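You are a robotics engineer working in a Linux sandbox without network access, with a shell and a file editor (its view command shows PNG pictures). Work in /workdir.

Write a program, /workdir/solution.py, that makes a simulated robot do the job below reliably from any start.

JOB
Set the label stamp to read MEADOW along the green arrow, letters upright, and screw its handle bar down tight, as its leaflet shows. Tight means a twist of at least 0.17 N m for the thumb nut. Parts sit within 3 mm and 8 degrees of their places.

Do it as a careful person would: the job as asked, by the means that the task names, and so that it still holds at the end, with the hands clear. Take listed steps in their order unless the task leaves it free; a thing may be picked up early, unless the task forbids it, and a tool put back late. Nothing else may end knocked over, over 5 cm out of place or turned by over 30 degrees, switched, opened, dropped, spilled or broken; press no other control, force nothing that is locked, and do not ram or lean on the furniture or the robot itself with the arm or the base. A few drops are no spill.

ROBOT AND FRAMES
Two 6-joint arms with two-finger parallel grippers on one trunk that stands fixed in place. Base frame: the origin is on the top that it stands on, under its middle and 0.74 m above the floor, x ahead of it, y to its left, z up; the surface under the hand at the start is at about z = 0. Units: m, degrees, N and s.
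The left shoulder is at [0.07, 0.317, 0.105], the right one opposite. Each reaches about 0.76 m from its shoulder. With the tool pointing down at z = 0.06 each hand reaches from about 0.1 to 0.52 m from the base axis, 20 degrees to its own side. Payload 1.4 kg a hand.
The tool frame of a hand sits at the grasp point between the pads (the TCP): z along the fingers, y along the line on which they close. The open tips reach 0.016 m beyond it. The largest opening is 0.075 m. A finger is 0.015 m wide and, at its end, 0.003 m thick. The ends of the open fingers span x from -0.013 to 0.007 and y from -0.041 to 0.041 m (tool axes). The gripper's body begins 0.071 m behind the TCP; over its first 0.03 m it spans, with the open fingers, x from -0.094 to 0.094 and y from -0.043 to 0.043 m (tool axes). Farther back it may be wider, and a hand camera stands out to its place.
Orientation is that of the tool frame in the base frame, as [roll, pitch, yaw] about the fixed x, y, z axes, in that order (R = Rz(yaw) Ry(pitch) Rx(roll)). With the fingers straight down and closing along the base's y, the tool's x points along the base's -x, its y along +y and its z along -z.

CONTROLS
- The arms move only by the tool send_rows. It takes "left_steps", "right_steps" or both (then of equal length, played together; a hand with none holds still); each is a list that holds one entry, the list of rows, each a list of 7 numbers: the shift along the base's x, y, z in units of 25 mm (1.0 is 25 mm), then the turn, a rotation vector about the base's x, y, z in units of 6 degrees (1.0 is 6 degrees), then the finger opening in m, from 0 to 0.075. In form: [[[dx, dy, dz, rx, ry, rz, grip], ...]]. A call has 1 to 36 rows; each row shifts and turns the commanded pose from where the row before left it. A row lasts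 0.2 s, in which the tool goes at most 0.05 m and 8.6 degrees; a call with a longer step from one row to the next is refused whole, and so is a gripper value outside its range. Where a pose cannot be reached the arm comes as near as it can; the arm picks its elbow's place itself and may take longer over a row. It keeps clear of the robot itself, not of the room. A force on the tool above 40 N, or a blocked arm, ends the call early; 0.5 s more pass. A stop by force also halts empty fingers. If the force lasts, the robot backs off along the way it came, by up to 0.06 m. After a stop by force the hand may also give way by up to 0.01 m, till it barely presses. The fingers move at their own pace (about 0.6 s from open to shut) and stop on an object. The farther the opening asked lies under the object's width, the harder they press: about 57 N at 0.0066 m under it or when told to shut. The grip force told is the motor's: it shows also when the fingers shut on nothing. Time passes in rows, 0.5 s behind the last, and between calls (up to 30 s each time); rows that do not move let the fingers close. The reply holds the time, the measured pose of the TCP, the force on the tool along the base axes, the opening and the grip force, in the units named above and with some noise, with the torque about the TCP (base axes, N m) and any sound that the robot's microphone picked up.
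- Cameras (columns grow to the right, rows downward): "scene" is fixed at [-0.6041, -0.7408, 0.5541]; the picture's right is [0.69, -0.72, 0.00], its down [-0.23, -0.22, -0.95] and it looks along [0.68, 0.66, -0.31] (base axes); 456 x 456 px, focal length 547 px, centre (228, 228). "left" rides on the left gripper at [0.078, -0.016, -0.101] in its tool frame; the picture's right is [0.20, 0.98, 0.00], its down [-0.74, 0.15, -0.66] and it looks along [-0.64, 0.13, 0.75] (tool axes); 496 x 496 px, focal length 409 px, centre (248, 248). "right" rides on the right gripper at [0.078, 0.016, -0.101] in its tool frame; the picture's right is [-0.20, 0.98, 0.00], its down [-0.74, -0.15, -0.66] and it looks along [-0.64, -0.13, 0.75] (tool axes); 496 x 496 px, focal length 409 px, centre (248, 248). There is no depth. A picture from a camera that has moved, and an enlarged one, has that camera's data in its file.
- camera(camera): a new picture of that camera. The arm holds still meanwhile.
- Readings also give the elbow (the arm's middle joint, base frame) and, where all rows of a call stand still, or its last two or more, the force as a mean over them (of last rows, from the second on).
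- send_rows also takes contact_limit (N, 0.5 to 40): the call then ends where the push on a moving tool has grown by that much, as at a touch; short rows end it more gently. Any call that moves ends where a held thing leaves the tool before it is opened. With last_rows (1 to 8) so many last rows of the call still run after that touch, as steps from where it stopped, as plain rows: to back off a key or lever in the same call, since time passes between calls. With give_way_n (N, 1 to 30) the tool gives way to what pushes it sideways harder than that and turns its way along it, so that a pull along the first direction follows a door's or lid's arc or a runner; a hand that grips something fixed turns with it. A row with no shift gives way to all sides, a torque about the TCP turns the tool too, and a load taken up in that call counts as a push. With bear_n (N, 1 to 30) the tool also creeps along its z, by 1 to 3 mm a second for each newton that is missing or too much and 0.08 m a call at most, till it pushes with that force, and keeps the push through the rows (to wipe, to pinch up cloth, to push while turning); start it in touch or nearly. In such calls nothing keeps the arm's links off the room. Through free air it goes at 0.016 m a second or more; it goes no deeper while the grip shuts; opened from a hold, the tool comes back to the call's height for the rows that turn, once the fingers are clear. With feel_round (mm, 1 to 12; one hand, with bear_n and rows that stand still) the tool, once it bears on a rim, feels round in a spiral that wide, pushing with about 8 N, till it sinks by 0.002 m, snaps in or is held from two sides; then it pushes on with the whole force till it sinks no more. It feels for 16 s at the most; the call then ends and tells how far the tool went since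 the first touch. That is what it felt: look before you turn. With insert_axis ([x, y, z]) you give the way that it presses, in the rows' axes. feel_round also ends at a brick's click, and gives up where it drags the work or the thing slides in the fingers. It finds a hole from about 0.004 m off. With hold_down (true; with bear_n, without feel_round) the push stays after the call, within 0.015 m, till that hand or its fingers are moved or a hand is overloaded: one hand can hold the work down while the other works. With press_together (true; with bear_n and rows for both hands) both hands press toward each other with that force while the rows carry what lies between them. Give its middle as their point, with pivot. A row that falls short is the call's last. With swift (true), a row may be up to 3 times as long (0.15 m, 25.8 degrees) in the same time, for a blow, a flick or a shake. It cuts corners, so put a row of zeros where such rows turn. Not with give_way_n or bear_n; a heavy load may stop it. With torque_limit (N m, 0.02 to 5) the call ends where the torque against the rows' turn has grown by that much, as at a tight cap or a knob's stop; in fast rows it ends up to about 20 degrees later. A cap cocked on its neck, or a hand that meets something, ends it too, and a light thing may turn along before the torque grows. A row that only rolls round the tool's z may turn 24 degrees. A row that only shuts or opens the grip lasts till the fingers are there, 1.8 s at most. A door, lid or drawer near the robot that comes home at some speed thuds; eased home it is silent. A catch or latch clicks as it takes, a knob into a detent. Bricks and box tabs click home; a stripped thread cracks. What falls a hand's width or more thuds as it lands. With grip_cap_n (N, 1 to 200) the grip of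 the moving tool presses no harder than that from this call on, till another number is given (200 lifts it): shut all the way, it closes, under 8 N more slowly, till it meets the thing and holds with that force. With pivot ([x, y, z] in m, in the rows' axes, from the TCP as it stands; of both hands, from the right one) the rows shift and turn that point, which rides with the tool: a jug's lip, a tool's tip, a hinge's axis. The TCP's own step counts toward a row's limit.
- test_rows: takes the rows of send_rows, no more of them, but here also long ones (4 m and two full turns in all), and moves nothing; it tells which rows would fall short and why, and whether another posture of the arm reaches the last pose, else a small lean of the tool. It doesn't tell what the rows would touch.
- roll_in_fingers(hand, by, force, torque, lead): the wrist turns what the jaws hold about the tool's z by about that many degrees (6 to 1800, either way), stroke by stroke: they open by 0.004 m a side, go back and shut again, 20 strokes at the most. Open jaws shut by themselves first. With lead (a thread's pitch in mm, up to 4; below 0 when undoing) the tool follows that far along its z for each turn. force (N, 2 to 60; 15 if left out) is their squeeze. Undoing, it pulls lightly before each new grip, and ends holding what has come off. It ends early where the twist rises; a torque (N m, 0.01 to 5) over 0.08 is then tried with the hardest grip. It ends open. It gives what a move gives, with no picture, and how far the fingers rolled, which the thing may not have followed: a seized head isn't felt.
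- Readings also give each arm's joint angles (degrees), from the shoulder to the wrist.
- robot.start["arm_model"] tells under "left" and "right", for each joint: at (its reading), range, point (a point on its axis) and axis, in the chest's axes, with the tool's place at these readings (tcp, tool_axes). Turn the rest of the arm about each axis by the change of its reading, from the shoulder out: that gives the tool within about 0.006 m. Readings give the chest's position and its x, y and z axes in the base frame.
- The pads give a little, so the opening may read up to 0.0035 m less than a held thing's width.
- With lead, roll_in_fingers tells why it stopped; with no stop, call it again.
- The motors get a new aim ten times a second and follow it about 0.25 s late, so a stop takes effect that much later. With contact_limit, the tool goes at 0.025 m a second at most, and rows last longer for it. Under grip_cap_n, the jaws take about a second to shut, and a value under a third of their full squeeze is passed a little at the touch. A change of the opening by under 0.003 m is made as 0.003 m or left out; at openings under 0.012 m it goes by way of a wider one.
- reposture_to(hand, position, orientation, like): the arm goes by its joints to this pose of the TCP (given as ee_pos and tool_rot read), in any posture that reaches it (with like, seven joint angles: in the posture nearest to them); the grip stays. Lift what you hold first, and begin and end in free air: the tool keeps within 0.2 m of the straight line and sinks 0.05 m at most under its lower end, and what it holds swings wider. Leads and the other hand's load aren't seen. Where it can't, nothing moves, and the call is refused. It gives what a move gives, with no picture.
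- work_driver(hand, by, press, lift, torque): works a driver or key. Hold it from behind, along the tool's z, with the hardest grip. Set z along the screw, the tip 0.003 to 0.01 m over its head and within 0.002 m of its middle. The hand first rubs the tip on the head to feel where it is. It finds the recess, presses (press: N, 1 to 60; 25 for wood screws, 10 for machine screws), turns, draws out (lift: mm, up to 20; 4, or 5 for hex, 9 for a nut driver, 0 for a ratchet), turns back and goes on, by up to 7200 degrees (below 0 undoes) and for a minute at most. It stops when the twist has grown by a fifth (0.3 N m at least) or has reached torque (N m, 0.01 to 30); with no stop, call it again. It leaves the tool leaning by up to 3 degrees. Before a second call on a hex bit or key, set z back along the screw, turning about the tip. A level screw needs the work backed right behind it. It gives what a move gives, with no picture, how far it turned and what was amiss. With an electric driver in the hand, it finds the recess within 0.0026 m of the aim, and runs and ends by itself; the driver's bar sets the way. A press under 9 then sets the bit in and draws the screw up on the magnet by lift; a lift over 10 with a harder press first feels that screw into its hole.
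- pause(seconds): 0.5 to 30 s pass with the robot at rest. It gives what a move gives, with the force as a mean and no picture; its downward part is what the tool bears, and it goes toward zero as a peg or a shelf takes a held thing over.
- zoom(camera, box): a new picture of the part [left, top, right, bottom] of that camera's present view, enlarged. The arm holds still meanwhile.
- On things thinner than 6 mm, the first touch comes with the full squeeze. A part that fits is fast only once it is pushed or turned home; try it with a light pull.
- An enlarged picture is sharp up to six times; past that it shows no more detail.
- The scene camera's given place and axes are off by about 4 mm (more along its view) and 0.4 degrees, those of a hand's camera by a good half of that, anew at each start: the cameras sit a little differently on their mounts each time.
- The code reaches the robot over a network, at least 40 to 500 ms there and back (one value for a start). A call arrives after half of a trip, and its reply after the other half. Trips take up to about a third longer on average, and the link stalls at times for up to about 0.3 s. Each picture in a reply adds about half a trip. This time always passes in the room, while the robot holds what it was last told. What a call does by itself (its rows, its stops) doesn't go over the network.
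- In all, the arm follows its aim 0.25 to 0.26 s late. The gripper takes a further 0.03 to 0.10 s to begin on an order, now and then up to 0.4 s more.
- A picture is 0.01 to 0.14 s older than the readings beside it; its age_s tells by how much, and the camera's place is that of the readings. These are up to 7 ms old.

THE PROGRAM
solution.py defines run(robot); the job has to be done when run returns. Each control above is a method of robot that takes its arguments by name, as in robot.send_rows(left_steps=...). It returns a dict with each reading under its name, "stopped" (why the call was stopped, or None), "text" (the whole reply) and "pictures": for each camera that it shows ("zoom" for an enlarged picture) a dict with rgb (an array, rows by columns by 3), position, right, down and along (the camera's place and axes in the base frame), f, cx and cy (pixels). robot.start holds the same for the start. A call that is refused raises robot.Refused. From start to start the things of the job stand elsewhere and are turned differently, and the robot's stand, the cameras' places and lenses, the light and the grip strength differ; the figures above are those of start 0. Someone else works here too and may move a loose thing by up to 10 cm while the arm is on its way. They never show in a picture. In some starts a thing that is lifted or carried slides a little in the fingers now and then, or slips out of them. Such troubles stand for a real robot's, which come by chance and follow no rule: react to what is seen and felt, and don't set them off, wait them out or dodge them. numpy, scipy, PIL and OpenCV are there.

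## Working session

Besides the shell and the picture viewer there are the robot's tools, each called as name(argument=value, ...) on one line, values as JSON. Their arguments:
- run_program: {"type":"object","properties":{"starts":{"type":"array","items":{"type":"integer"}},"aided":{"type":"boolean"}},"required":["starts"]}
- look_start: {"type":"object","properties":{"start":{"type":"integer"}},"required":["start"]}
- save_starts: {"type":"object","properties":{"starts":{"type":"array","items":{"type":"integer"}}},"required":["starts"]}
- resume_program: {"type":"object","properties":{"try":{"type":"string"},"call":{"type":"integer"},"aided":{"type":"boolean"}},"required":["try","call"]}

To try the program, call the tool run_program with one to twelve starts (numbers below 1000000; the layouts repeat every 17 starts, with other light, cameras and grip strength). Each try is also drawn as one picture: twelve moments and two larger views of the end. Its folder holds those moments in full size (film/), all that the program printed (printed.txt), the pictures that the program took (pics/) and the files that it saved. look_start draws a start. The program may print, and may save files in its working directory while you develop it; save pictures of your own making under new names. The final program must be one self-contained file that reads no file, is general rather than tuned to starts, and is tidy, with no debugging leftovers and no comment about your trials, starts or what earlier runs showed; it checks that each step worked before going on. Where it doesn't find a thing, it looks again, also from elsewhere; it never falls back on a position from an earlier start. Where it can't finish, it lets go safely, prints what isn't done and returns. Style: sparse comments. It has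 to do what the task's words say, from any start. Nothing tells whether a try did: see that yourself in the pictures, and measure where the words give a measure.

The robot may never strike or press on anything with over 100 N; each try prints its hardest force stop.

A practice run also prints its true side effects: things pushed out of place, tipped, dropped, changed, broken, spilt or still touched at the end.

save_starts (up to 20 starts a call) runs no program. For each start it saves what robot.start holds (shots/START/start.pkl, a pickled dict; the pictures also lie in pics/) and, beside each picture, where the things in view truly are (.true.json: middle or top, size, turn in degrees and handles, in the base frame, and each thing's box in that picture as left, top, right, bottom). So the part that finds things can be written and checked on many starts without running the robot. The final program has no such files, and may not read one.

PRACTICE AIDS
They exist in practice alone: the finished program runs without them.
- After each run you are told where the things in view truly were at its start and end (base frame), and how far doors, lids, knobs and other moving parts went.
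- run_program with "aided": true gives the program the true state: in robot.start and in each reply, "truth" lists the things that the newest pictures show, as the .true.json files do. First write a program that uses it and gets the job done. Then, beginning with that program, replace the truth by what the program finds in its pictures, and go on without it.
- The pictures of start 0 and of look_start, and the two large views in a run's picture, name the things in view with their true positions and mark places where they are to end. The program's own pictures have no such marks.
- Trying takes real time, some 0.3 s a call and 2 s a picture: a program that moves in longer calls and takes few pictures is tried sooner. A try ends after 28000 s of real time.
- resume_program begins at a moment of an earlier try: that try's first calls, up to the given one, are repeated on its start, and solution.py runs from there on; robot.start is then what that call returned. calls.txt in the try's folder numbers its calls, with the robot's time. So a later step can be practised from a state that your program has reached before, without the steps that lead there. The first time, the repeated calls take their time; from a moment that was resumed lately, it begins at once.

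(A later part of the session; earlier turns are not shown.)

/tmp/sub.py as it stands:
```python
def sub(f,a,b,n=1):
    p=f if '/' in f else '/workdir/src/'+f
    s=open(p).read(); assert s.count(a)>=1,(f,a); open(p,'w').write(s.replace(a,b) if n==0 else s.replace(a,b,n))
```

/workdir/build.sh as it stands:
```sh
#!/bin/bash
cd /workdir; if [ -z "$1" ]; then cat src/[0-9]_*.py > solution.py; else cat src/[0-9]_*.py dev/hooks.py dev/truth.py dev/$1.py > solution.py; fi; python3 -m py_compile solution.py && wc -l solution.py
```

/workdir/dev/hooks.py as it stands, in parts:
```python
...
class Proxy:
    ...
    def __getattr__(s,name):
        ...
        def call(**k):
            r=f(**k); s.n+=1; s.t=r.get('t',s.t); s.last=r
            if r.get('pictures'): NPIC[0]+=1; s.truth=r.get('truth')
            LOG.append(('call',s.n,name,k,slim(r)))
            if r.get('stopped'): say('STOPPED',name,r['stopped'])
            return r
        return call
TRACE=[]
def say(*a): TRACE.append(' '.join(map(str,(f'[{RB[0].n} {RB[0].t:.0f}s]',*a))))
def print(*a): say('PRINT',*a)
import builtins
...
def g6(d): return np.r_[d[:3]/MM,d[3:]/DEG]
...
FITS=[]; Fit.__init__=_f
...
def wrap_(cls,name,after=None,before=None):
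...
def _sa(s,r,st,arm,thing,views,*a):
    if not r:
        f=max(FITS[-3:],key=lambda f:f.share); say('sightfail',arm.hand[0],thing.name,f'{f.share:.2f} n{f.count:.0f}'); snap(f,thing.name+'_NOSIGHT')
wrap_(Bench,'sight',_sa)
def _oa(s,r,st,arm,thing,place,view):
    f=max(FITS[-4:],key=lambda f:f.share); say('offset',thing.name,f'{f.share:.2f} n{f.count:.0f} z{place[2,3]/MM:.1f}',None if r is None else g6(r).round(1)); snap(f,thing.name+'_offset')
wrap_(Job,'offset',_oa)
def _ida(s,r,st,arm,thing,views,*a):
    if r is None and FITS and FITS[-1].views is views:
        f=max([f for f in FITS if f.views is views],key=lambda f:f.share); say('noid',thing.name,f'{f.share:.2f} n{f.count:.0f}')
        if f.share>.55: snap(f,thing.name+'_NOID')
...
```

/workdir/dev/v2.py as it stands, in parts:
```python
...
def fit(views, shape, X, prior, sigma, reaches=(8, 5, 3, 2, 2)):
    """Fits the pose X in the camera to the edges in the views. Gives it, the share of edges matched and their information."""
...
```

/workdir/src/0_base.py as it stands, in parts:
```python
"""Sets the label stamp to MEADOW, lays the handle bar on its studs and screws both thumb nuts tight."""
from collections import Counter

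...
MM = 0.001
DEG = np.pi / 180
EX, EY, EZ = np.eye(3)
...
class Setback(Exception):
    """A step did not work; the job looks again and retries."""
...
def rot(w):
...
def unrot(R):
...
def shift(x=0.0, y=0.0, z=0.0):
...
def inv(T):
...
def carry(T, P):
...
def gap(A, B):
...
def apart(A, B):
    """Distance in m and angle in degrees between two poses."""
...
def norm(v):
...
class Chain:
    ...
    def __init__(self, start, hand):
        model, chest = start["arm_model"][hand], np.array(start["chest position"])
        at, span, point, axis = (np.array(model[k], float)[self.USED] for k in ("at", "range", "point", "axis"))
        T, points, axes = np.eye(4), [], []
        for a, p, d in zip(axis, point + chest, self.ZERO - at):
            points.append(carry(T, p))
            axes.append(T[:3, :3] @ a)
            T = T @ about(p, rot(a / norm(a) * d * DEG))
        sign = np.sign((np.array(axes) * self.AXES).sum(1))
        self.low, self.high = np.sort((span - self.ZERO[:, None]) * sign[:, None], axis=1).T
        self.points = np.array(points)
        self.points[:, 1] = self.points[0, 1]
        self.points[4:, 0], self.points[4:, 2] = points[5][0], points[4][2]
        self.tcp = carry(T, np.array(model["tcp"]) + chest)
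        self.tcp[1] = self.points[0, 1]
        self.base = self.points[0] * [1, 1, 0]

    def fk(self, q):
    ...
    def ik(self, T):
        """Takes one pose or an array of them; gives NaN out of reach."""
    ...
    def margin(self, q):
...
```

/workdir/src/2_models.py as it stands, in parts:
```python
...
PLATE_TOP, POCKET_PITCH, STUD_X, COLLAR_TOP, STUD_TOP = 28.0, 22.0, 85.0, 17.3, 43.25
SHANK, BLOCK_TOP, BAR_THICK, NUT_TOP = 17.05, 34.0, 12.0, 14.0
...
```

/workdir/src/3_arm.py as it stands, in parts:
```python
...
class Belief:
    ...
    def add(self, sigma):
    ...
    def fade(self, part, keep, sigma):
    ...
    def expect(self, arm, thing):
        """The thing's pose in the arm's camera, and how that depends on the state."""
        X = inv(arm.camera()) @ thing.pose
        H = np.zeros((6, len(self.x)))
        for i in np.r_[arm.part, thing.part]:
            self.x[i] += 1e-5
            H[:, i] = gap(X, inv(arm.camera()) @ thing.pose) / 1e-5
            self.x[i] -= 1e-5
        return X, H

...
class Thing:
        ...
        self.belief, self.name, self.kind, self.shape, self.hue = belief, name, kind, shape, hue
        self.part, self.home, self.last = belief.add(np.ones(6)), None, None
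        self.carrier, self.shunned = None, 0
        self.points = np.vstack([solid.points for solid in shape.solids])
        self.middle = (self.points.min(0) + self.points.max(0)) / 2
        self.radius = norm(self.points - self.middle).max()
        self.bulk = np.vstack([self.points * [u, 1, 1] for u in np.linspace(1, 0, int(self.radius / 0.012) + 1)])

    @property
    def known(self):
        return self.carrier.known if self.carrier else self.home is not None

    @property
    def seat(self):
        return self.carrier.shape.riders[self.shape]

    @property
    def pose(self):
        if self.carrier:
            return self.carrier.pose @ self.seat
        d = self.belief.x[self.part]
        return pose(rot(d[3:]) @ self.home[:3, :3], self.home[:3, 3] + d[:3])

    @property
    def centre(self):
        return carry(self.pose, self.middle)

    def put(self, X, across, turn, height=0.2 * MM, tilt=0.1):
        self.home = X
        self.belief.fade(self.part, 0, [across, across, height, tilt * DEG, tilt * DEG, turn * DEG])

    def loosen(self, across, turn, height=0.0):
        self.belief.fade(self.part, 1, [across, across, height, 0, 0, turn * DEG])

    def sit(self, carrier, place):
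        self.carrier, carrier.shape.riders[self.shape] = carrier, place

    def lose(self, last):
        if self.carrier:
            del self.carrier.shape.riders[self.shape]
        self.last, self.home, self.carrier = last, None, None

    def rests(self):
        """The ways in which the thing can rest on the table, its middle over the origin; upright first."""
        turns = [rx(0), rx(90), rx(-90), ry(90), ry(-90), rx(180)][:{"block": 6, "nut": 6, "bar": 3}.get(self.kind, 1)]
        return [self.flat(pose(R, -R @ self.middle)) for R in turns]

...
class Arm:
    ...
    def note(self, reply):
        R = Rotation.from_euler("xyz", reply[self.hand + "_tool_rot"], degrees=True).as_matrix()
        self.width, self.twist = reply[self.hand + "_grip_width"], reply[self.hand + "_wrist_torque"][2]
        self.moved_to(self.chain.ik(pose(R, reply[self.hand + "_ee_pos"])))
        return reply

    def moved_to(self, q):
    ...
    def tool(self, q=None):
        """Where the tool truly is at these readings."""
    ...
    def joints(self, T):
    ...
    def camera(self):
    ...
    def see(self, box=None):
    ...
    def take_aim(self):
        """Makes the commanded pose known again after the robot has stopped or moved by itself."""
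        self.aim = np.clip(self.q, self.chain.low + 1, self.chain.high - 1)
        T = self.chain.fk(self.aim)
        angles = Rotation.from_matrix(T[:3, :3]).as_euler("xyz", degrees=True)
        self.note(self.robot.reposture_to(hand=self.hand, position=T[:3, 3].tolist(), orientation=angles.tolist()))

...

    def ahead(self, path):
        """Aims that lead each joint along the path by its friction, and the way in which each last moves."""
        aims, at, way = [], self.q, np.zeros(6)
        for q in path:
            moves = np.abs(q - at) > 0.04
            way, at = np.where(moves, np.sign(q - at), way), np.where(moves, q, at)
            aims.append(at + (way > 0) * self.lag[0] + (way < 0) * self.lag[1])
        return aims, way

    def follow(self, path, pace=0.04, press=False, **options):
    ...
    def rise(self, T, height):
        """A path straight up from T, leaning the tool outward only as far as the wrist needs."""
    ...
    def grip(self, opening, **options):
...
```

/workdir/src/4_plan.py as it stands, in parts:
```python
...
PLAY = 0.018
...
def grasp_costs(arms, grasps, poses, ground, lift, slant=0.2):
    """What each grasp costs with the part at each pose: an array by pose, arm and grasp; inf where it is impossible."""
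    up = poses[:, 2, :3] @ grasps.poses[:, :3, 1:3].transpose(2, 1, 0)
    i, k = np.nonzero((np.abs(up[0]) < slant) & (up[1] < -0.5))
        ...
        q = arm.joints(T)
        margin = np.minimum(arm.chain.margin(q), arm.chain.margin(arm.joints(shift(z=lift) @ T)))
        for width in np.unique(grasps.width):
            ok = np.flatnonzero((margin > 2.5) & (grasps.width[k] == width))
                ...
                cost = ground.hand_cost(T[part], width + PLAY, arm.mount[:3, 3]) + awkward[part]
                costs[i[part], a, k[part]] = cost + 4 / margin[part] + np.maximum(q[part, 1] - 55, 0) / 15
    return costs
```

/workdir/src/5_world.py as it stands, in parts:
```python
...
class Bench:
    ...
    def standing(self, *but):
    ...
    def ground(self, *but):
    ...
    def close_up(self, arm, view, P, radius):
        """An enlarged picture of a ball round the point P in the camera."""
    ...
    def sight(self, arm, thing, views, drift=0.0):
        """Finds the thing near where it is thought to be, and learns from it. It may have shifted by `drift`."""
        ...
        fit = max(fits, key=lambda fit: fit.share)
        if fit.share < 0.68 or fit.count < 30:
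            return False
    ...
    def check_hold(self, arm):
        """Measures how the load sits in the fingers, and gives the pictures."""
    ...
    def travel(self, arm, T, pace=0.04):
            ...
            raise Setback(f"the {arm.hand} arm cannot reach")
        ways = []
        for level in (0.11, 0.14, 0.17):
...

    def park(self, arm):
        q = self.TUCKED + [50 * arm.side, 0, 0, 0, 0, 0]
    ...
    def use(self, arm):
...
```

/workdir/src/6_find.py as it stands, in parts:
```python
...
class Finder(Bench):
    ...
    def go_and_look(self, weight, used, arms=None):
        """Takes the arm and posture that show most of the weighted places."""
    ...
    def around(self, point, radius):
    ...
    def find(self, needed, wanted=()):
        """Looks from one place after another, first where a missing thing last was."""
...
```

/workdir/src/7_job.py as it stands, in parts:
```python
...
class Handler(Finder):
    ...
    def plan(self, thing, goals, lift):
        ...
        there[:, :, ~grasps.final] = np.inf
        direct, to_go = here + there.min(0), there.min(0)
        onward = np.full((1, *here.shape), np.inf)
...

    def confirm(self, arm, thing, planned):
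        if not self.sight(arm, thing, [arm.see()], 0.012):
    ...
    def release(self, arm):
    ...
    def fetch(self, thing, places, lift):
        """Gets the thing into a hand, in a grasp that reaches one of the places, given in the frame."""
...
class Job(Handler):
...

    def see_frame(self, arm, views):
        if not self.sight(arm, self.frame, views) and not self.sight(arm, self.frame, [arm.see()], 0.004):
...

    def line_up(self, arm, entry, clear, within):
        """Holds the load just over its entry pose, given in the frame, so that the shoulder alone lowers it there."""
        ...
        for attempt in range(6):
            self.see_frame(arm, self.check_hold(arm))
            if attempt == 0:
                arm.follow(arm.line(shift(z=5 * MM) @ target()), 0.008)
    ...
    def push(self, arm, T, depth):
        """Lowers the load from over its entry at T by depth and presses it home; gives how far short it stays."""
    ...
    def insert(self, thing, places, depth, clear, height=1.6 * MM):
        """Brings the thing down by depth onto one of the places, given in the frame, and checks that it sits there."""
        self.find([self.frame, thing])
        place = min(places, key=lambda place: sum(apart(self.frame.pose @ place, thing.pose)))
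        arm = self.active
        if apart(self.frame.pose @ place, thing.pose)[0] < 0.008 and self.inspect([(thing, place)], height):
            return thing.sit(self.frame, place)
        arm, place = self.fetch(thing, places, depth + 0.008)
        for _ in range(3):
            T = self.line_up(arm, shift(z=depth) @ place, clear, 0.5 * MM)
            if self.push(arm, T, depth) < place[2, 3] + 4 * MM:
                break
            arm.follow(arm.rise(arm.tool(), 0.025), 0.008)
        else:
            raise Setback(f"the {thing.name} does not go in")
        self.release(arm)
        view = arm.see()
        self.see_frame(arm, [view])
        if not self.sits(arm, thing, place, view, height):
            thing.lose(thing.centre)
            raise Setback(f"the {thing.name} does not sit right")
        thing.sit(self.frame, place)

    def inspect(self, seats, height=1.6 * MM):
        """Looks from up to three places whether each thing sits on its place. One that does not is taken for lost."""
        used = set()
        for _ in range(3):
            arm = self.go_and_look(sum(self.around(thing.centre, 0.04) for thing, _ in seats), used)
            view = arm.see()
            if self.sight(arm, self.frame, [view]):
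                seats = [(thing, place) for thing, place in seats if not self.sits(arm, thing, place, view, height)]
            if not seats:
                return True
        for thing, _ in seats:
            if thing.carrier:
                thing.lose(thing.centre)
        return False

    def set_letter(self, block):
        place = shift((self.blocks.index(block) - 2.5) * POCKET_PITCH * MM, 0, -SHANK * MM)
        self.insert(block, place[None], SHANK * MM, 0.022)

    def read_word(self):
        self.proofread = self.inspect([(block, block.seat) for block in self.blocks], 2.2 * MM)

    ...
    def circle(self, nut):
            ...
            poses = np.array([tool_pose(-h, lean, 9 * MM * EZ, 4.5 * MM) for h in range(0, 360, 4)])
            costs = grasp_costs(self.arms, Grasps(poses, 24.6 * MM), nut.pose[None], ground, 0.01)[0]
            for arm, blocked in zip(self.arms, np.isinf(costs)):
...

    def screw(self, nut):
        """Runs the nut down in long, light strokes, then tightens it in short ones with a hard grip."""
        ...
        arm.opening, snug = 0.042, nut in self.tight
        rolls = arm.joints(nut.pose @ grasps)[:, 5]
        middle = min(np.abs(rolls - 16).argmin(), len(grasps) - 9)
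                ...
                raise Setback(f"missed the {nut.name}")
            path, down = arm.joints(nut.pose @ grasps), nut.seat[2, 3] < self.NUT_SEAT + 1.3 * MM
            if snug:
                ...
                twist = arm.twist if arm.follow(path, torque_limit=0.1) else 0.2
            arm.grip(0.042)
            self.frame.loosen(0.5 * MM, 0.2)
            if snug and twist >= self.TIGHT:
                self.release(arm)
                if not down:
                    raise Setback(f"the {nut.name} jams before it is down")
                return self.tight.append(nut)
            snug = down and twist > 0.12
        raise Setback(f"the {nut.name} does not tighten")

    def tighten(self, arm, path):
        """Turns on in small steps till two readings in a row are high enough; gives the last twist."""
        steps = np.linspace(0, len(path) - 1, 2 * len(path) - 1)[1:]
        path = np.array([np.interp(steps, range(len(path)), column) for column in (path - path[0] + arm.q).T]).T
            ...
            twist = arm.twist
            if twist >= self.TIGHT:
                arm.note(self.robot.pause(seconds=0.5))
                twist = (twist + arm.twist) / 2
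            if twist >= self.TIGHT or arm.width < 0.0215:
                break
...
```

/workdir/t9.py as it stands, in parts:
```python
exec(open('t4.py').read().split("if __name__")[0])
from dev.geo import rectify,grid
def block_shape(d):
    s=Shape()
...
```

```bash
cd /workdir; cat > /tmp/p.py <<'E'
exec(open('/tmp/sub.py').read())
sub('0_base.py','from collections import Counter','import re\nfrom collections import Counter')
sub('0_base.py','''        self.points = np.array(points)
''','''        self.low[2] = max(self.low[2], -62)  # a straighter elbow no longer holds its aim
        self.points = np.array(points)
''')
# riders
sub('3_arm.py','''        for i in np.r_[arm.part, thing.part]:''','''        for i in np.r_[arm.part, thing.part, thing.carrier.part if thing.carrier else slice(0)]:''')
s=open('src/3_arm.py').read()
a=s.index('    @property\n    def seat'); b=s.index('    def rests(self)')
s=s[:a]+'''    @property
    def pose(self):
        d, X = self.belief.x[self.part], self.carrier.pose @ self.home if self.carrier else self.home
        return pose(rot(d[3:]) @ X[:3, :3], X[:3, 3] + d[:3])

    @property
    def seat(self):
        return inv(self.carrier.pose) @ self.pose

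    @property
    def centre(self):
        return carry(self.pose, self.middle)

    def put(self, X, across, turn, height=0.2 * MM, tilt=0.1, carrier=None):
        """Gives the thing a pose and its doubts; with a carrier, in the carrier's frame."""
        self.lose(self.last)
        self.home, self.carrier = X, carrier
        self.belief.fade(self.part, 0, [across, across, height, tilt * DEG, tilt * DEG, turn * DEG])
        if carrier:
            carrier.shape.riders[self.shape] = X

    def loosen(self, across, turn, height=0.0, tilt=0.0):
        self.belief.fade(self.part, 1, [across, across, height, tilt * DEG, tilt * DEG, turn * DEG])

    def lose(self, last):
        if self.carrier:
            del self.carrier.shape.riders[self.shape]
        self.last, self.home, self.carrier = last, None, None

'''+s[b:]
open('src/3_arm.py','w').write(s)
# shortfalls
sub('3_arm.py','''        self.moved_to(self.chain.ik(pose(R, reply[self.hand + "_ee_pos"])))
''','''        self.posture = reply[self.hand + "_joint angles"]
        self.moved_to(self.chain.ik(pose(R, reply[self.hand + "_ee_pos"])))
''')
s=open('src/3_arm.py').read()
a=s.index('        angles = Rotation.from_matrix(T[:3, :3]).as_euler'); b=s.index('    def ahead(')
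s=s[:a]+'''        angles = Rotation.from_matrix(T[:3, :3]).as_euler("xyz", degrees=True).tolist()
        self.note(self.robot.reposture_to(hand=self.hand, position=T[:3, 3].tolist(), orientation=angles, like=self.posture))

    def steps(self, aims):
        """The shift and turn from each aim to the next, in the units of a row."""
        if self.aim is None:
            self.take_aim()
        poses = [self.chain.fk(q) for q in (self.aim, *aims)]
        return [np.r_[(B - A)[:3, 3] / 0.025, unrot(B[:3, :3] @ A[:3, :3].T) / DEG / 6] for A, B in zip(poses, poses[1:])]

    def barred(self, path):
        """Which postures of this path the robot would stop short of, to keep clear of itself."""
        rows = [step.tolist() + [self.opening] for step in self.steps(path)]
        short = re.search(r"fall short: row ([\\d, ]+)", self.robot.test_rows(**{self.hand + "_steps": [rows]})["text"])
        return [int(n) - 1 for n in re.findall(r"\\d+", short[1])] if short else []

    def cramped(self, T):
        """A cost for working at T: inf if the robot's body or other arm is in the way, a little if it nearly is."""
        inward = [0.014 * d / norm(d) for d in np.array([self.chain.base - T[:3, 3], -T[:3, 3]]) * [1, 1, 0]]
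        near = self.joints(np.array([shift(*d) @ T for d in (0 * EZ, -0.007 * EZ, *inward)]))
        barred = self.barred([*np.linspace(self.q, self.rise(T, 0.05)[-1], 7)[1:], *near[self.chain.margin(near) > 0]])
        return np.inf if {5, 6} & set(barred) else 5.0 * any(i > 6 for i in barred)

    def send(self, aims, **options):
        aims, rows = np.clip(aims, self.chain.low + 0.3, self.chain.high - 0.3), []
        for step in self.steps(aims):
            n = int(max(norm(step[:3]) / 1.9, norm(step[3:]) / 1.4)) + 1
            rows += [(step / n).tolist() + [self.opening]] * n
        self.aim = aims[-1]
        return all(self.play(rows[i:i + 36], **options) for i in range(0, len(rows), 36))

    def play(self, rows, **options):
        """False if the rows ended at the torque limit that was asked for."""
        reply = self.note(self.robot.send_rows(**{self.hand + "_steps": [rows]}, **options))
        stopped = reply["stopped"] or ("fell short" if "out of reach" in reply["text"] else "")
        if stopped:
            self.aim = None
            if "torque_limit" not in options or "torque" not in stopped:
                raise Setback(f"the {self.hand} arm {stopped}")
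        return not stopped

'''+s[b:]
open('src/3_arm.py','w').write(s)
sub('4_plan.py','''                costs[i[part], a, k[part]] = cost + 4 / margin[part] + np.maximum(q[part, 1] - 55, 0) / 15
''','''                costs[i[part], a, k[part]] = cost + 4 / margin[part] + stretch[part]
''')
sub('4_plan.py','''        for width in np.unique(grasps.width):''','''        stretch = np.maximum(q[:, 1] - 55, 0) / 15 + np.maximum(-arm.side * q[:, 0] - 62, 0) / 4
        for width in np.unique(grasps.width):''')
s=open('src/5_world.py').read()
a=s.index('        ways = []'); b=s.index('    def park(')
s=s[:a]+'''        doubtful = []
        for level in (0.11, 0.14, 0.17, 0.08, 0.05):
            up, down = (arm.rise(A, max(level - carry(A, points)[:, 2].min(), 0.001)) for A in (here, T))
            for tuck in (None, (0, -2, -5, 0), self.TUCKED[1:5], (-15, -5, -5, 0)):
                stops = [up[-1], *([np.r_[q[0], tuck, q[5]] for q in (up[-1], down[-1])] if tuck is not None else ()), down[-1]]
                across = np.vstack([np.linspace(a, b, int(np.abs(b - a).max() / 2) + 2) for a, b in zip(stops, stops[1:])])
                poses = np.array([arm.tool(q) for q in across])
                room = np.minimum(ground.room(poses, points, 20), ground.room(poses, points, 2) - 0.01)
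                overhang = ground.overhang(poses, points)
                fault = (max(min(0.008, room[0] - 0.002, room[-1] - 0.002) - room.min(), 0)
                         + max(overhang.max() - overhang[[0, -1]].max() - 0.003, 0)
                         + max(min(level - 0.01, 0.1) - min(carry(A, points)[:, 2].min() for A in poses), 0))
                way = np.array([*up, *across, *down[::-1], arm.joints(T)])
                if fault or level < 0.1:
                    doubtful.append((fault + 0.004 * (level < 0.1), way))
                elif self.open_way(arm, way):
                    return arm.follow(way, pace)
        for fault, way in sorted(doubtful, key=lambda way: way[0]):
            if fault < 0.012 and self.open_way(arm, way):
                return arm.follow(way, pace / 2)
        raise Setback(f"no free way for the {arm.hand} arm")

    def open_way(self, arm, way):
        length = np.cumsum(np.r_[0, norm(np.diff(way, axis=0))])
        checks = way[np.searchsorted(length, np.linspace(0.03, 0.999, 30) * length[-1])]
        return (-arm.side * way[:, 0]).max() < 50 or not arm.barred(checks)

'''+s[b:]
open('src/5_world.py','w').write(s)
sub('5_world.py','''        if fit.share < 0.68 or fit.count < 30:''','''        if fit.share < 0.68 or fit.count < (30 if drift else 20):''')
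# job
s=open('src/7_job.py').read()
a=s.index('        direct, to_go = here'); b=s.index('    def confirm(')
s=s[:a]+'''        stops, costs, checked = np.zeros((0, 4, 4)), None, set()
        while len(checked) < 60:
            direct, to_go = here + there.min(0), there.min(0)
            onward = np.full((1, *here.shape), np.inf)
            if direct.min() > 9 and costs is None:
                rests = thing.rests()[:1 if thing.pose[2, 2] > 0.7 else 6]
                stops = self.stops(thing, ground, rests, 90 if thing.kind == "nut" else 30)
                costs = grasp_costs(self.arms, grasps, stops, ground, 0.012)
            for _ in range(4 if len(stops) else 0):
                onward = costs + 6 + (costs + to_go).min((1, 2), keepdims=True)
                to_go = np.minimum(to_go, onward.min(0))
            total = np.minimum(direct, here + onward.min(0))
            a, k = np.unravel_index(total.argmin(), total.shape)
            if np.isinf(total[a, k]):
                break
            arm, last = self.arms[a], total[a, k] == direct[a, k]
            i = (there if last else onward)[:, a, k].argmin()
            self.use(arm)
            arm.opening = grasps.width[k] + PLAY
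            if (a, k) not in checked:
                checked.add((a, k))
                here[a, k] += arm.cramped(thing.pose @ grasps.poses[k])
            elif (a, k, last, i) not in checked:
                checked.add((a, k, last, i))
                (there if last else costs)[i, a, k] += arm.cramped((goals if last else stops)[i] @ grasps.poses[k])
            else:
                return (arm, k, i, None) if last else (arm, k, None, stops[i])
        for other in self.standing(self.frame, self.holder, self.leaflet, thing):
            if norm(other.centre - thing.centre) < 0.1 and not other.carrier:
                other.lose(other.centre)
        thing.lose(thing.centre)
        raise Setback(f"no grasp brings the {thing.name} to its place")

'''+s[b:]
a=s.index('    def see_frame('); b=s.index('    def line_up(')
s=s[:a]+'''    def see_stamp(self, arm, views):
        """Takes the frame, and the bar once it is on, as landmarks."""
        return any([self.sight(arm, t, views) for t in (self.frame, self.bar) if t is self.frame or t.carrier])

    def sits(self, arm, thing, place, view, height):
        """Whether the thing shows on this place in the frame; if so, it is taken to ride there from now on."""
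        thing.put(place, 0.6 * MM, 3, 4 * MM, 3, self.frame)
        if self.sight(arm, thing, self.with_close_up(arm, thing, view)[-1:]):
            d = gap(place, thing.seat)
            if norm(d[:2]) < 2 * MM and abs(d[2]) < height and norm(d[3:5] if thing.kind == "nut" else d[3:]) < 6 * DEG:
                return True
        thing.lose(thing.centre)
        return False

    def with_close_up(self, arm, thing, view):
        P = carry(inv(arm.camera()), thing.centre)
        return [view] if thing is self.bar else [view, self.close_up(arm, view, P, thing.radius + 0.016)]

'''+s[b:]
s=s.replace('''            self.see_frame(arm, self.check_hold(arm))
''','''            if not self.see_stamp(arm, self.check_hold(arm)):
                self.frame.loosen(2 * MM, 1)
                raise Setback("cannot make out the frame")
''')
a=s.index('        place = min(places, key='); b=s.index('    def set_letter(')
s=s[:a]+'''        place = min(places, key=lambda place: sum(apart(self.frame.pose @ place, thing.pose)))
        if apart(self.frame.pose @ place, thing.pose)[0] < 0.008:
            if self.inspect([(thing, place)], height):
                return
            self.find([thing])
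        arm, place = self.fetch(thing, places, depth + 0.008)
        for _ in range(3):
            T = self.line_up(arm, shift(z=depth) @ place, clear, 0.5 * MM)
            if self.push(arm, T, depth) < place[2, 3] + 4 * MM:
                break
            arm.follow(arm.rise(arm.tool(), 0.025), 0.008)
        else:
            raise Setback(f"the {thing.name} does not go in")
        self.release(arm)
        view = arm.see()
        self.see_stamp(arm, [view])
        if not self.sits(arm, thing, place, view, height):
            raise Setback(f"the {thing.name} does not sit right")

    def inspect(self, seats, height):
        """Looks from up to three places whether each thing sits on its place."""
        used = set()
        for _ in range(3):
            arm = self.go_and_look(sum(self.around((self.frame.pose @ X)[:3, 3], 0.04) for _, X in seats), used)
            view = arm.see()
            if self.see_stamp(arm, [view]):
                seats = [(thing, place) for thing, place in seats if not self.sits(arm, thing, place, view, height)]
            if not seats:
                return True
        return False

    def pocket(self, block):
        return shift((self.blocks.index(block) - 2.5) * POCKET_PITCH * MM, 0, -SHANK * MM)

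'''+s[b:]
s=s.replace('''        place = shift((self.blocks.index(block) - 2.5) * POCKET_PITCH * MM, 0, -SHANK * MM)
        self.insert(block, place[None], SHANK * MM, 0.022)
''','''        self.insert(block, self.pocket(block)[None], SHANK * MM, 0.022)
''').replace('(block, block.seat) for block','(block, self.pocket(block)) for block')
a=s.index('        view = arm.see()\n        self.see_frame(arm, [view])\n        d = self.offset'); b=s.index('    def screw(')
s=s[:a]+'''        self.frame.loosen(0.5 * MM, 0.2)
        nut.loosen(0.15 * MM, 0, 0.6 * MM, 0.5)
        views = self.with_close_up(arm, nut, arm.see())
        self.see_stamp(arm, views)
        if not self.sight(arm, nut, views[-1:]):
            nut.lose(nut.centre)
            raise Setback(f"the {nut.name} is not on its stud")

    def upright(self, nut):
        return pose(self.frame.pose[:3, :3], nut.pose[:3, 3])

'''+s[b:]
s=s.replace('nut.pose @ grasps','self.upright(nut) @ grasps').replace('nut.pose[None], ground, 0.01)','self.upright(nut)[None], ground, 0.01)')
s=s.replace('''            arm.grip(0.042)
            self.frame.loosen(0.5 * MM, 0.2)
''','''            arm.grip(0.042)
''').replace("self.NUT_SEAT + 1.3 * MM","self.NUT_SEAT + 2 * MM")
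s=s.replace('''            if twist >= self.TIGHT:
                arm.note(self.robot.pause(seconds=0.5))
                twist = (twist + arm.twist) / 2
''','''            if twist >= self.TIGHT:
                arm.note(self.robot.pause(seconds=0.5))
                twist = (twist + arm.twist) / 2
''')
open('src/7_job.py','w').write(s)
h=open('dev/hooks.py').read()
a=h.index('def _oa('); b=h.index('def _ida(')
h=h[:a]+'''wrap_(Job,'sits',lambda s,r,st,arm,thing,place,*a:say('SITS',thing.name,r,g6(gap(place,thing.seat)).round(1) if r else (s.belief.x[thing.part][:3]/MM).round(1)))
wrap_(Job,'see_nut',lambda s,r,st,arm,nut:say('NUT',(nut.seat[:3,3]/MM).round(1)))
wrap_(Arm,'barred',lambda s,r,st,path:r and say('barred',s.hand,len(path),r[:8],np.round(path[-1]),RB[0].last['text'].split('(')[-1][:70]))
'''+h[b:]
h=h.replace("            if r.get('stopped'): say('STOPPED',name,r['stopped'])\n","            if r.get('stopped'): say('STOPPED',name,r['stopped'])\n            if name=='send_rows' and 'out of reach' in r['text']: say('SHORT',[l for l in r['text'].split('\\n') if 'out of reach' in l])\n            if name=='send_rows' and ('sound' in r['text'] or 'heard' in r['text']): say('SOUND',[l for l in r['text'].split('\\n') if 'sound' in l or 'heard' in l])\n")
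h=h.replace("    if not r:\n        f=max(FITS[-3:],key=lambda f:f.share); say('sightfail'","    F=[f for f in FITS[-3:] if f.views is views and f.shape is thing.shape]\n    if not r and F:\n        f=max(F,key=lambda f:f.share); say('sightfail'")
open('dev/hooks.py','w').write(h)
E
python3 /tmp/p.py; ./build.sh x6
```

```text
1871 solution.py
```

run_program(starts=[5,17,29,21,25], aided=true)

```text
start 5: the program ran to its end; ended at 1329 s after 675 calls; force stops 0; side effects: none; picture: runs/017_start5/film.png
truly, at the start (base frame, m): letter block middle [0.389, 0.112, 0.017], turned -179.0 degrees; letter block middle [0.125, 0.169, 0.017], turned 179.0 degrees; letter block middle [0.177, 0.073, 0.017], turned 81.0 degrees; letter block middle [0.404, 0.003, 0.017], turned 74.0 degrees; letter block middle [0.376, 0.389, 0.017], turned 3.0 degrees; letter block middle [0.394, 0.046, 0.017], turned 97.0 degrees; handle bar middle [0.302, -0.242, 0.032], turned 100.0 degrees; thumb nut middle [0.229, -0.208, 0.007], turned -63.0 degrees; thumb nut middle [0.224, 0.135, 0.007], turned -151.0 degrees; letter holder middle [0.287, 0.305, 0.009], turned -90.0 degrees; stamp frame middle [0.302, 0.06, 0.044], turned -90.0 degrees; stamp leaflet middle [0.56, 0.014, 0.133], turned -89.0 degrees
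truly, at the end (base frame, m): letter block middle [0.302, 0.116, 0.028], turned -90.0 degrees; letter block middle [0.302, 0.094, 0.028], turned -90.0 degrees; letter block middle [0.302, 0.072, 0.028], turned -90.0 degrees; letter block middle [0.302, 0.05, 0.028], turned -90.0 degrees; handle bar middle [0.302, 0.061, 0.077], turned 89.0 degrees; thumb nut middle [0.301, -0.025, 0.064], turned 31.0 degrees; thumb nut middle [0.303, 0.145, 0.064], turned 13.0 degrees; toy lantern middle [0.192, -0.511, 0.049], turned -90.0 degrees; toadstool stem middle [0.192, -0.553, 0.033], turned -90.0 degrees; letter holder middle [0.287, 0.305, 0.009], turned -90.0 degrees; toadstool stem middle [0.192, -0.595, 0.033], turned -90.0 degrees; toadstool cap middle [0.282, -0.54, 0.01], turned -90.0 degrees; peg holder middle [0.192, -0.595, 0.01], turned -90.0 degrees; toadstool cap middle [0.327, -0.6, 0.01], turned -90.0 degrees; toadstool cap middle [0.287, -0.665, 0.01], turned -90.0 degrees; stamp frame middle [0.302, 0.06, 0.044], turned -90.0 degrees
calls 675 pics 225 real 1338s
[288 462s] PRINT Setback: the letter W does not sit right
[675 1329s] PRINT Done: the stamp reads MEADOW and both thumb nuts are tight.

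start 17: the program ran to its end; ended at 1352 s after 646 calls; force stops 0; side effects: none; picture: runs/017_start17/film.png
truly, at the start (base frame, m): letter block middle [0.273, 0.22, 0.017], turned -10.0 degrees; letter block middle [0.336, 0.51, 0.017], turned 122.0 degrees; letter block middle [0.203, 0.335, 0.017], turned -111.0 degrees; letter block middle [0.458, 0.279, 0.017], turned 119.0 degrees; letter block middle [0.208, 0.159, 0.017], turned -146.0 degrees; letter block middle [0.562, 0.443, 0.017], turned -125.0 degrees; handle bar middle [0.146, -0.076, 0.032], turned 62.0 degrees; thumb nut middle [0.218, 0.096, 0.007], turned -93.0 degrees; thumb nut middle [0.423, -0.019, 0.007], turned 94.0 degrees; letter holder middle [0.337, 0.405, 0.009], turned -90.0 degrees
truly, at the end (base frame, m): letter block middle [0.352, 0.216, 0.028], turned -90.0 degrees; letter block middle [0.352, 0.194, 0.028], turned -90.0 degrees; letter block middle [0.352, 0.172, 0.028], turned -90.0 degrees; letter block middle [0.352, 0.15, 0.028], turned -90.0 degrees; handle bar middle [0.351, 0.161, 0.077], turned 90.0 degrees; thumb nut middle [0.353, 0.245, 0.064], turned -59.0 degrees; thumb nut middle [0.351, 0.075, 0.064], turned 62.0 degrees; toy lantern middle [0.242, -0.411, 0.049], turned -90.0 degrees; toadstool stem middle [0.242, -0.453, 0.033], turned -90.0 degrees; toadstool stem middle [0.242, -0.495, 0.033], turned -90.0 degrees; peg holder middle [0.242, -0.495, 0.01], turned -90.0 degrees; chimney pot middle [0.242, -0.537, 0.027], turned -90.0 degrees; letter holder middle [0.337, 0.405, 0.009], turned -90.0 degrees; toadstool cap middle [0.332, -0.44, 0.01], turned -90.0 degrees; toadstool stem middle [0.242, -0.579, 0.033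], turned -90.0 degrees; toadstool cap middle [0.377, -0.5, 0.01], turned -90.0 degrees
calls 646 pics 205 real 1320s
[646 1352s] PRINT Done: the stamp reads MEADOW and both thumb nuts are tight.

start 29: the program ran to its end; ended at 1353 s after 690 calls; force stops 0; side effects: none; picture: runs/017_start29/film.png
truly, at the start (base frame, m): letter block middle [0.176, 0.205, 0.017], turned 129.0 degrees; letter block middle [0.443, 0.042, 0.017], turned 22.0 degrees; letter block middle [0.228, 0.022, 0.01], turned 21.0 degrees; letter block middle [0.448, -0.097, 0.017], turned 131.0 degrees; handle bar middle [0.463, -0.318, 0.032], turned -103.0 degrees; thumb nut middle [0.33, -0.339, 0.007], turned -121.0 degrees; thumb nut middle [0.275, -0.431, 0.007], turned -32.0 degrees; stamp frame middle [0.352, -0.14, 0.044], turned -90.0 degrees; letter holder middle [0.333, 0.099, 0.009], turned -93.0 degrees; stamp leaflet middle [0.617, -0.17, 0.133], turned -92.0 degrees; plant feed carton middle [0.392, 0.665, 0.01], turned -82.0 degrees; coir tablet middle [0.317, 0.67, 0.01], turned -90.0 degrees
truly, at the end (base frame, m): letter block middle [0.353, -0.086, 0.028], turned -90.0 degrees; letter block middle [0.353, -0.108, 0.028], turned -90.0 degrees; letter block middle [0.352, -0.13, 0.028], turned -90.0 degrees; letter block middle [0.352, -0.152, 0.028], turned -90.0 degrees; letter block middle [0.352, -0.174, 0.028], turned -90.0 degrees; letter block middle [0.352, -0.196, 0.028], turned -90.0 degrees; handle bar middle [0.352, -0.14, 0.077], turned -90.0 degrees; thumb nut middle [0.352, -0.225, 0.064], turned 75.0 degrees; thumb nut middle [0.353, -0.055, 0.064], turned 28.0 degrees; moss tin middle [0.157, 0.665, 0.01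], turned -70.0 degrees; toy lantern middle [0.242, -0.711, 0.049], turned -90.0 degrees; coir tablet middle [0.317, 0.67, 0.01], turned -90.0 degrees; stamp frame middle [0.352, -0.14, 0.044], turned -90.0 degrees; letter holder middle [0.333, 0.099, 0.009], turned -93.0 degrees; plant feed carton middle [0.392, 0.665, 0.01], turned -82.0 degrees; toadstool cap middle [0.332, -0.74, 0.01], turned -90.0 degrees
calls 690 pics 224 real 1200s
[690 1353s] PRINT Done: the stamp reads MEADOW and both thumb nuts are tight.

start 21: the program ran to its end; ended at 1403 s after 789 calls; force stops 0; side effects: none; picture: runs/017_start21/film.png
truly, at the start (base frame, m): letter block middle [0.074, 0.039, 0.017], turned 114.0 degrees; letter block middle [0.474, 0.0, 0.017], turned -84.0 degrees; letter block middle [0.243, -0.062, 0.017], turned -130.0 degrees; letter block middle [0.43, 0.234, 0.017], turned 133.0 degrees; letter block middle [0.442, -0.112, 0.017], turned -101.0 degrees; letter block middle [0.278, 0.003, 0.017], turned 155.0 degrees; handle bar middle [0.416, -0.305, 0.032], turned -110.0 degrees; thumb nut middle [0.228, -0.143, 0.007], turned -105.0 degrees; thumb nut middle [0.195, -0.025, 0.007], turned 72.0 degrees; letter holder middle [0.337, 0.155, 0.009], turned -90.0 degrees; stamp frame middle [0.352, -0.09, 0.044], turned -90.0 degrees; stamp leaflet middle [0.619, -0.123, 0.133], turned -86.0 degrees; toy lantern middle [0.242, -0.661, 0.049], turned -90.0 degrees
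truly, at the end (base frame, m): letter block middle [0.352, -0.036, 0.028], turned -90.0 degrees; letter block middle [0.352, -0.058, 0.028], turned -90.0 degrees; letter block middle [0.352, -0.08, 0.028], turned -90.0 degrees; letter block middle [0.352, -0.102, 0.028], turned -90.0 degrees; letter block middle [0.351, -0.146, 0.028], turned -90.0 degrees; handle bar middle [0.352, -0.091, 0.077], turned -91.0 degrees; thumb nut middle [0.351, -0.175, 0.064], turned -109.0 degrees; thumb nut middle [0.352, -0.005, 0.064], turned -141.0 degrees; toy lantern middle [0.242, -0.661, 0.049], turned -90.0 degrees; letter holder middle [0.337, 0.155, 0.009], turned -90.0 degrees; toadstool stem middle [0.242, -0.703, 0.033], turned -90.0 degrees; moss tin middle [0.157, 0.715, 0.01], turned -70.0 degrees; toadstool cap middle [0.332, -0.69, 0.01], turned -90.0 degrees; toadstool stem middle [0.242, -0.745, 0.033], turned -90.0 degrees; peg holder middle [0.242, -0.745, 0.01], turned -90.0 degrees; stamp frame middle [0.352, -0.09, 0.044], turned -90.0 degrees
calls 789 pics 234 real 1286s
[114 197s] PRINT Setback: the letter E is not where it was
[695 1256s] PRINT Setback: missed the thumb nut 2
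[729 1320s] PRINT Setback: the right arm stopped in row 20 (right hand): the held thing left the tool; the commanded pose is now the measured one
[789 1403s] PRINT Done: the stamp reads MEADOW and both thumb nuts are tight.

start 25: the program ran to its end; ended at 445 s after 379 calls; force stops 0; side effects: none; picture: runs/017_start25/film.png
truly, at the start (base frame, m): letter block middle [0.173, -0.029, 0.017], turned -71.0 degrees; letter block middle [0.395, 0.147, 0.017], turned 164.0 degrees; letter block middle [0.146, 0.286, 0.017], turned -30.0 degrees; letter block middle [0.173, 0.073, 0.017], turned -130.0 degrees; letter block middle [0.205, 0.386, 0.017], turned 82.0 degrees; handle bar middle [0.119, 0.044, 0.032], turned 89.0 degrees; thumb nut middle [0.368, -0.214, 0.007], turned 152.0 degrees; thumb nut middle [0.264, -0.329, 0.007], turned 130.0 degrees; letter holder middle [0.287, 0.255, 0.009], turned -90.0 degrees; stamp leaflet middle [0.562, 0.064, 0.133], turned -88.0 degrees; stamp frame middle [0.302, 0.01, 0.044], turned -90.0 degrees; toy lantern middle [0.192, -0.561, 0.049], turned -90.0 degrees; peg holder middle [0.192, -0.645, 0.01], turned -90.0 degrees
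truly, at the end (base frame, m): letter block middle [0.302, 0.066, 0.028], turned -90.0 degrees; letter block middle [0.302, 0.044, 0.028], turned -90.0 degrees; letter block middle [0.302, 0.022, 0.028], turned -90.0 degrees; letter block middle [0.146, 0.286, 0.017], turned -30.0 degrees; letter block middle [0.173, 0.073, 0.017], turned -130.0 degrees; letter block middle [0.205, 0.386, 0.017], turned 82.0 degrees; handle bar middle [0.119, 0.044, 0.032], turned 89.0 degrees; thumb nut middle [0.264, -0.329, 0.007], turned 130.0 degrees; toy lantern middle [0.192, -0.561, 0.049], turned -90.0 degrees; toadstool stem middle [0.192, -0.603, 0.033], turned -90.0 degrees; letter holder middle [0.287, 0.255, 0.009], turned -90.0 degrees; toadstool stem middle [0.192, -0.645, 0.033], turned -90.0 degrees; toadstool cap middle [0.282, -0.59, 0.01], turned -90.0 degrees; peg holder middle [0.192, -0.645, 0.01], turned -90.0 degrees; chimney pot middle [0.192, -0.687, 0.027], turned -90.0 degrees; toadstool cap middle [0.327, -0.65, 0.01], turned -90.0 degrees
calls 379 pics 115 real 430s
[355 430s] PRINT Setback: no grasp brings the letter D to its place
[366 433s] PRINT Setback: no grasp brings the letter D to its place
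[377 436s] PRINT Setback: no grasp brings the letter D to its place
[379 445s] PRINT Not done: setting the letter D; setting the letter O; setting the letter W; checking the word; laying the handle bar on; putting the thumb nut 1 on; tightening the thumb nut 1; putting the thumb nut 2 on; tightening the thumb nut 2
```

```bash
cd /workdir; ls; wc -l src/*.py dev/*.py; ls runs | tail -30
```

```text
__pycache__
a.txt
an1.py
b.txt
b_0.png
b_1.png
b_2.png
b_3.png
b_4.png
b_5.png
b_6.png
b_7.png
blk.pkl
build.sh
c_A.png
c_D.png
c_E.png
c_M.png
c_O.png
c_W.png
cal_A.pkl
cal_D.pkl
cal_E.pkl
cal_M.pkl
cal_O.pkl
cal_W.pkl
cal_bar.py
cal_block.py
cal_frame.py
cal_nut.py
dev
err2.pkl
f_0.png
f_1.png
f_10.png
f_11.png
f_12.png
f_2.png
f_3.png
f_4.png
f_5.png
f_6.png
f_7.png
f_8.png
f_9.png
m1.png
m2.png
mean_left.png
mean_right.png
mont.py
p.png
p2.png
pics
runs
shots
solution.py
src
start0
t1.py
t10.py
t11.py
t12.py
t13.py
t14.py
t15.py
t2.py
t20.py
t21.py
t22.py
t23.py
t24.py
t25.py
t3.py
t4.py
t5.py
t6.py
t7.py
t8.py
t9.py
tab.py
   150 src/0_base.py
   209 src/1_vision.py
   150 src/2_models.py
   311 src/3_arm.py
   102 src/4_plan.py
   169 src/5_world.py
   273 src/6_find.py
   376 src/7_job.py
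    36 dev/a2.py
    13 dev/aims.py
    31 dev/base.py
    60 dev/cal.py
    10 dev/dbg.py
    18 dev/e1.py
    17 dev/e2.py
    28 dev/e3.py
    22 dev/e4.py
     9 dev/fol.py
    27 dev/geo.py
   100 dev/hooks.py
   101 dev/k2.py
    31 dev/kin.py
    10 dev/layouts.py
    33 dev/off.py
   137 dev/old_models.py
    41 dev/t_find.py
    22 dev/truth.py
   192 dev/v2.py
    13 dev/x1.py
    22 dev/x2.py
    21 dev/x3.py
    31 dev/x4.py
    24 dev/x5.py
     9 dev/x6.py
    22 dev/x7.py
  2820 total
005_start5
006_start2
007_start15
008_start13
009_start5
010_start2
010_start5
011_start2
012_start2
013_start1
013_start6
013_start9
014_start17
014_start20
014_start21
014_start24
014_start25
014_start29
014_start31
014_start33
015_start17
015_start29
015_start31
015_start5
016_start5
017_start17
017_start21
017_start25
017_start29
017_start5
```

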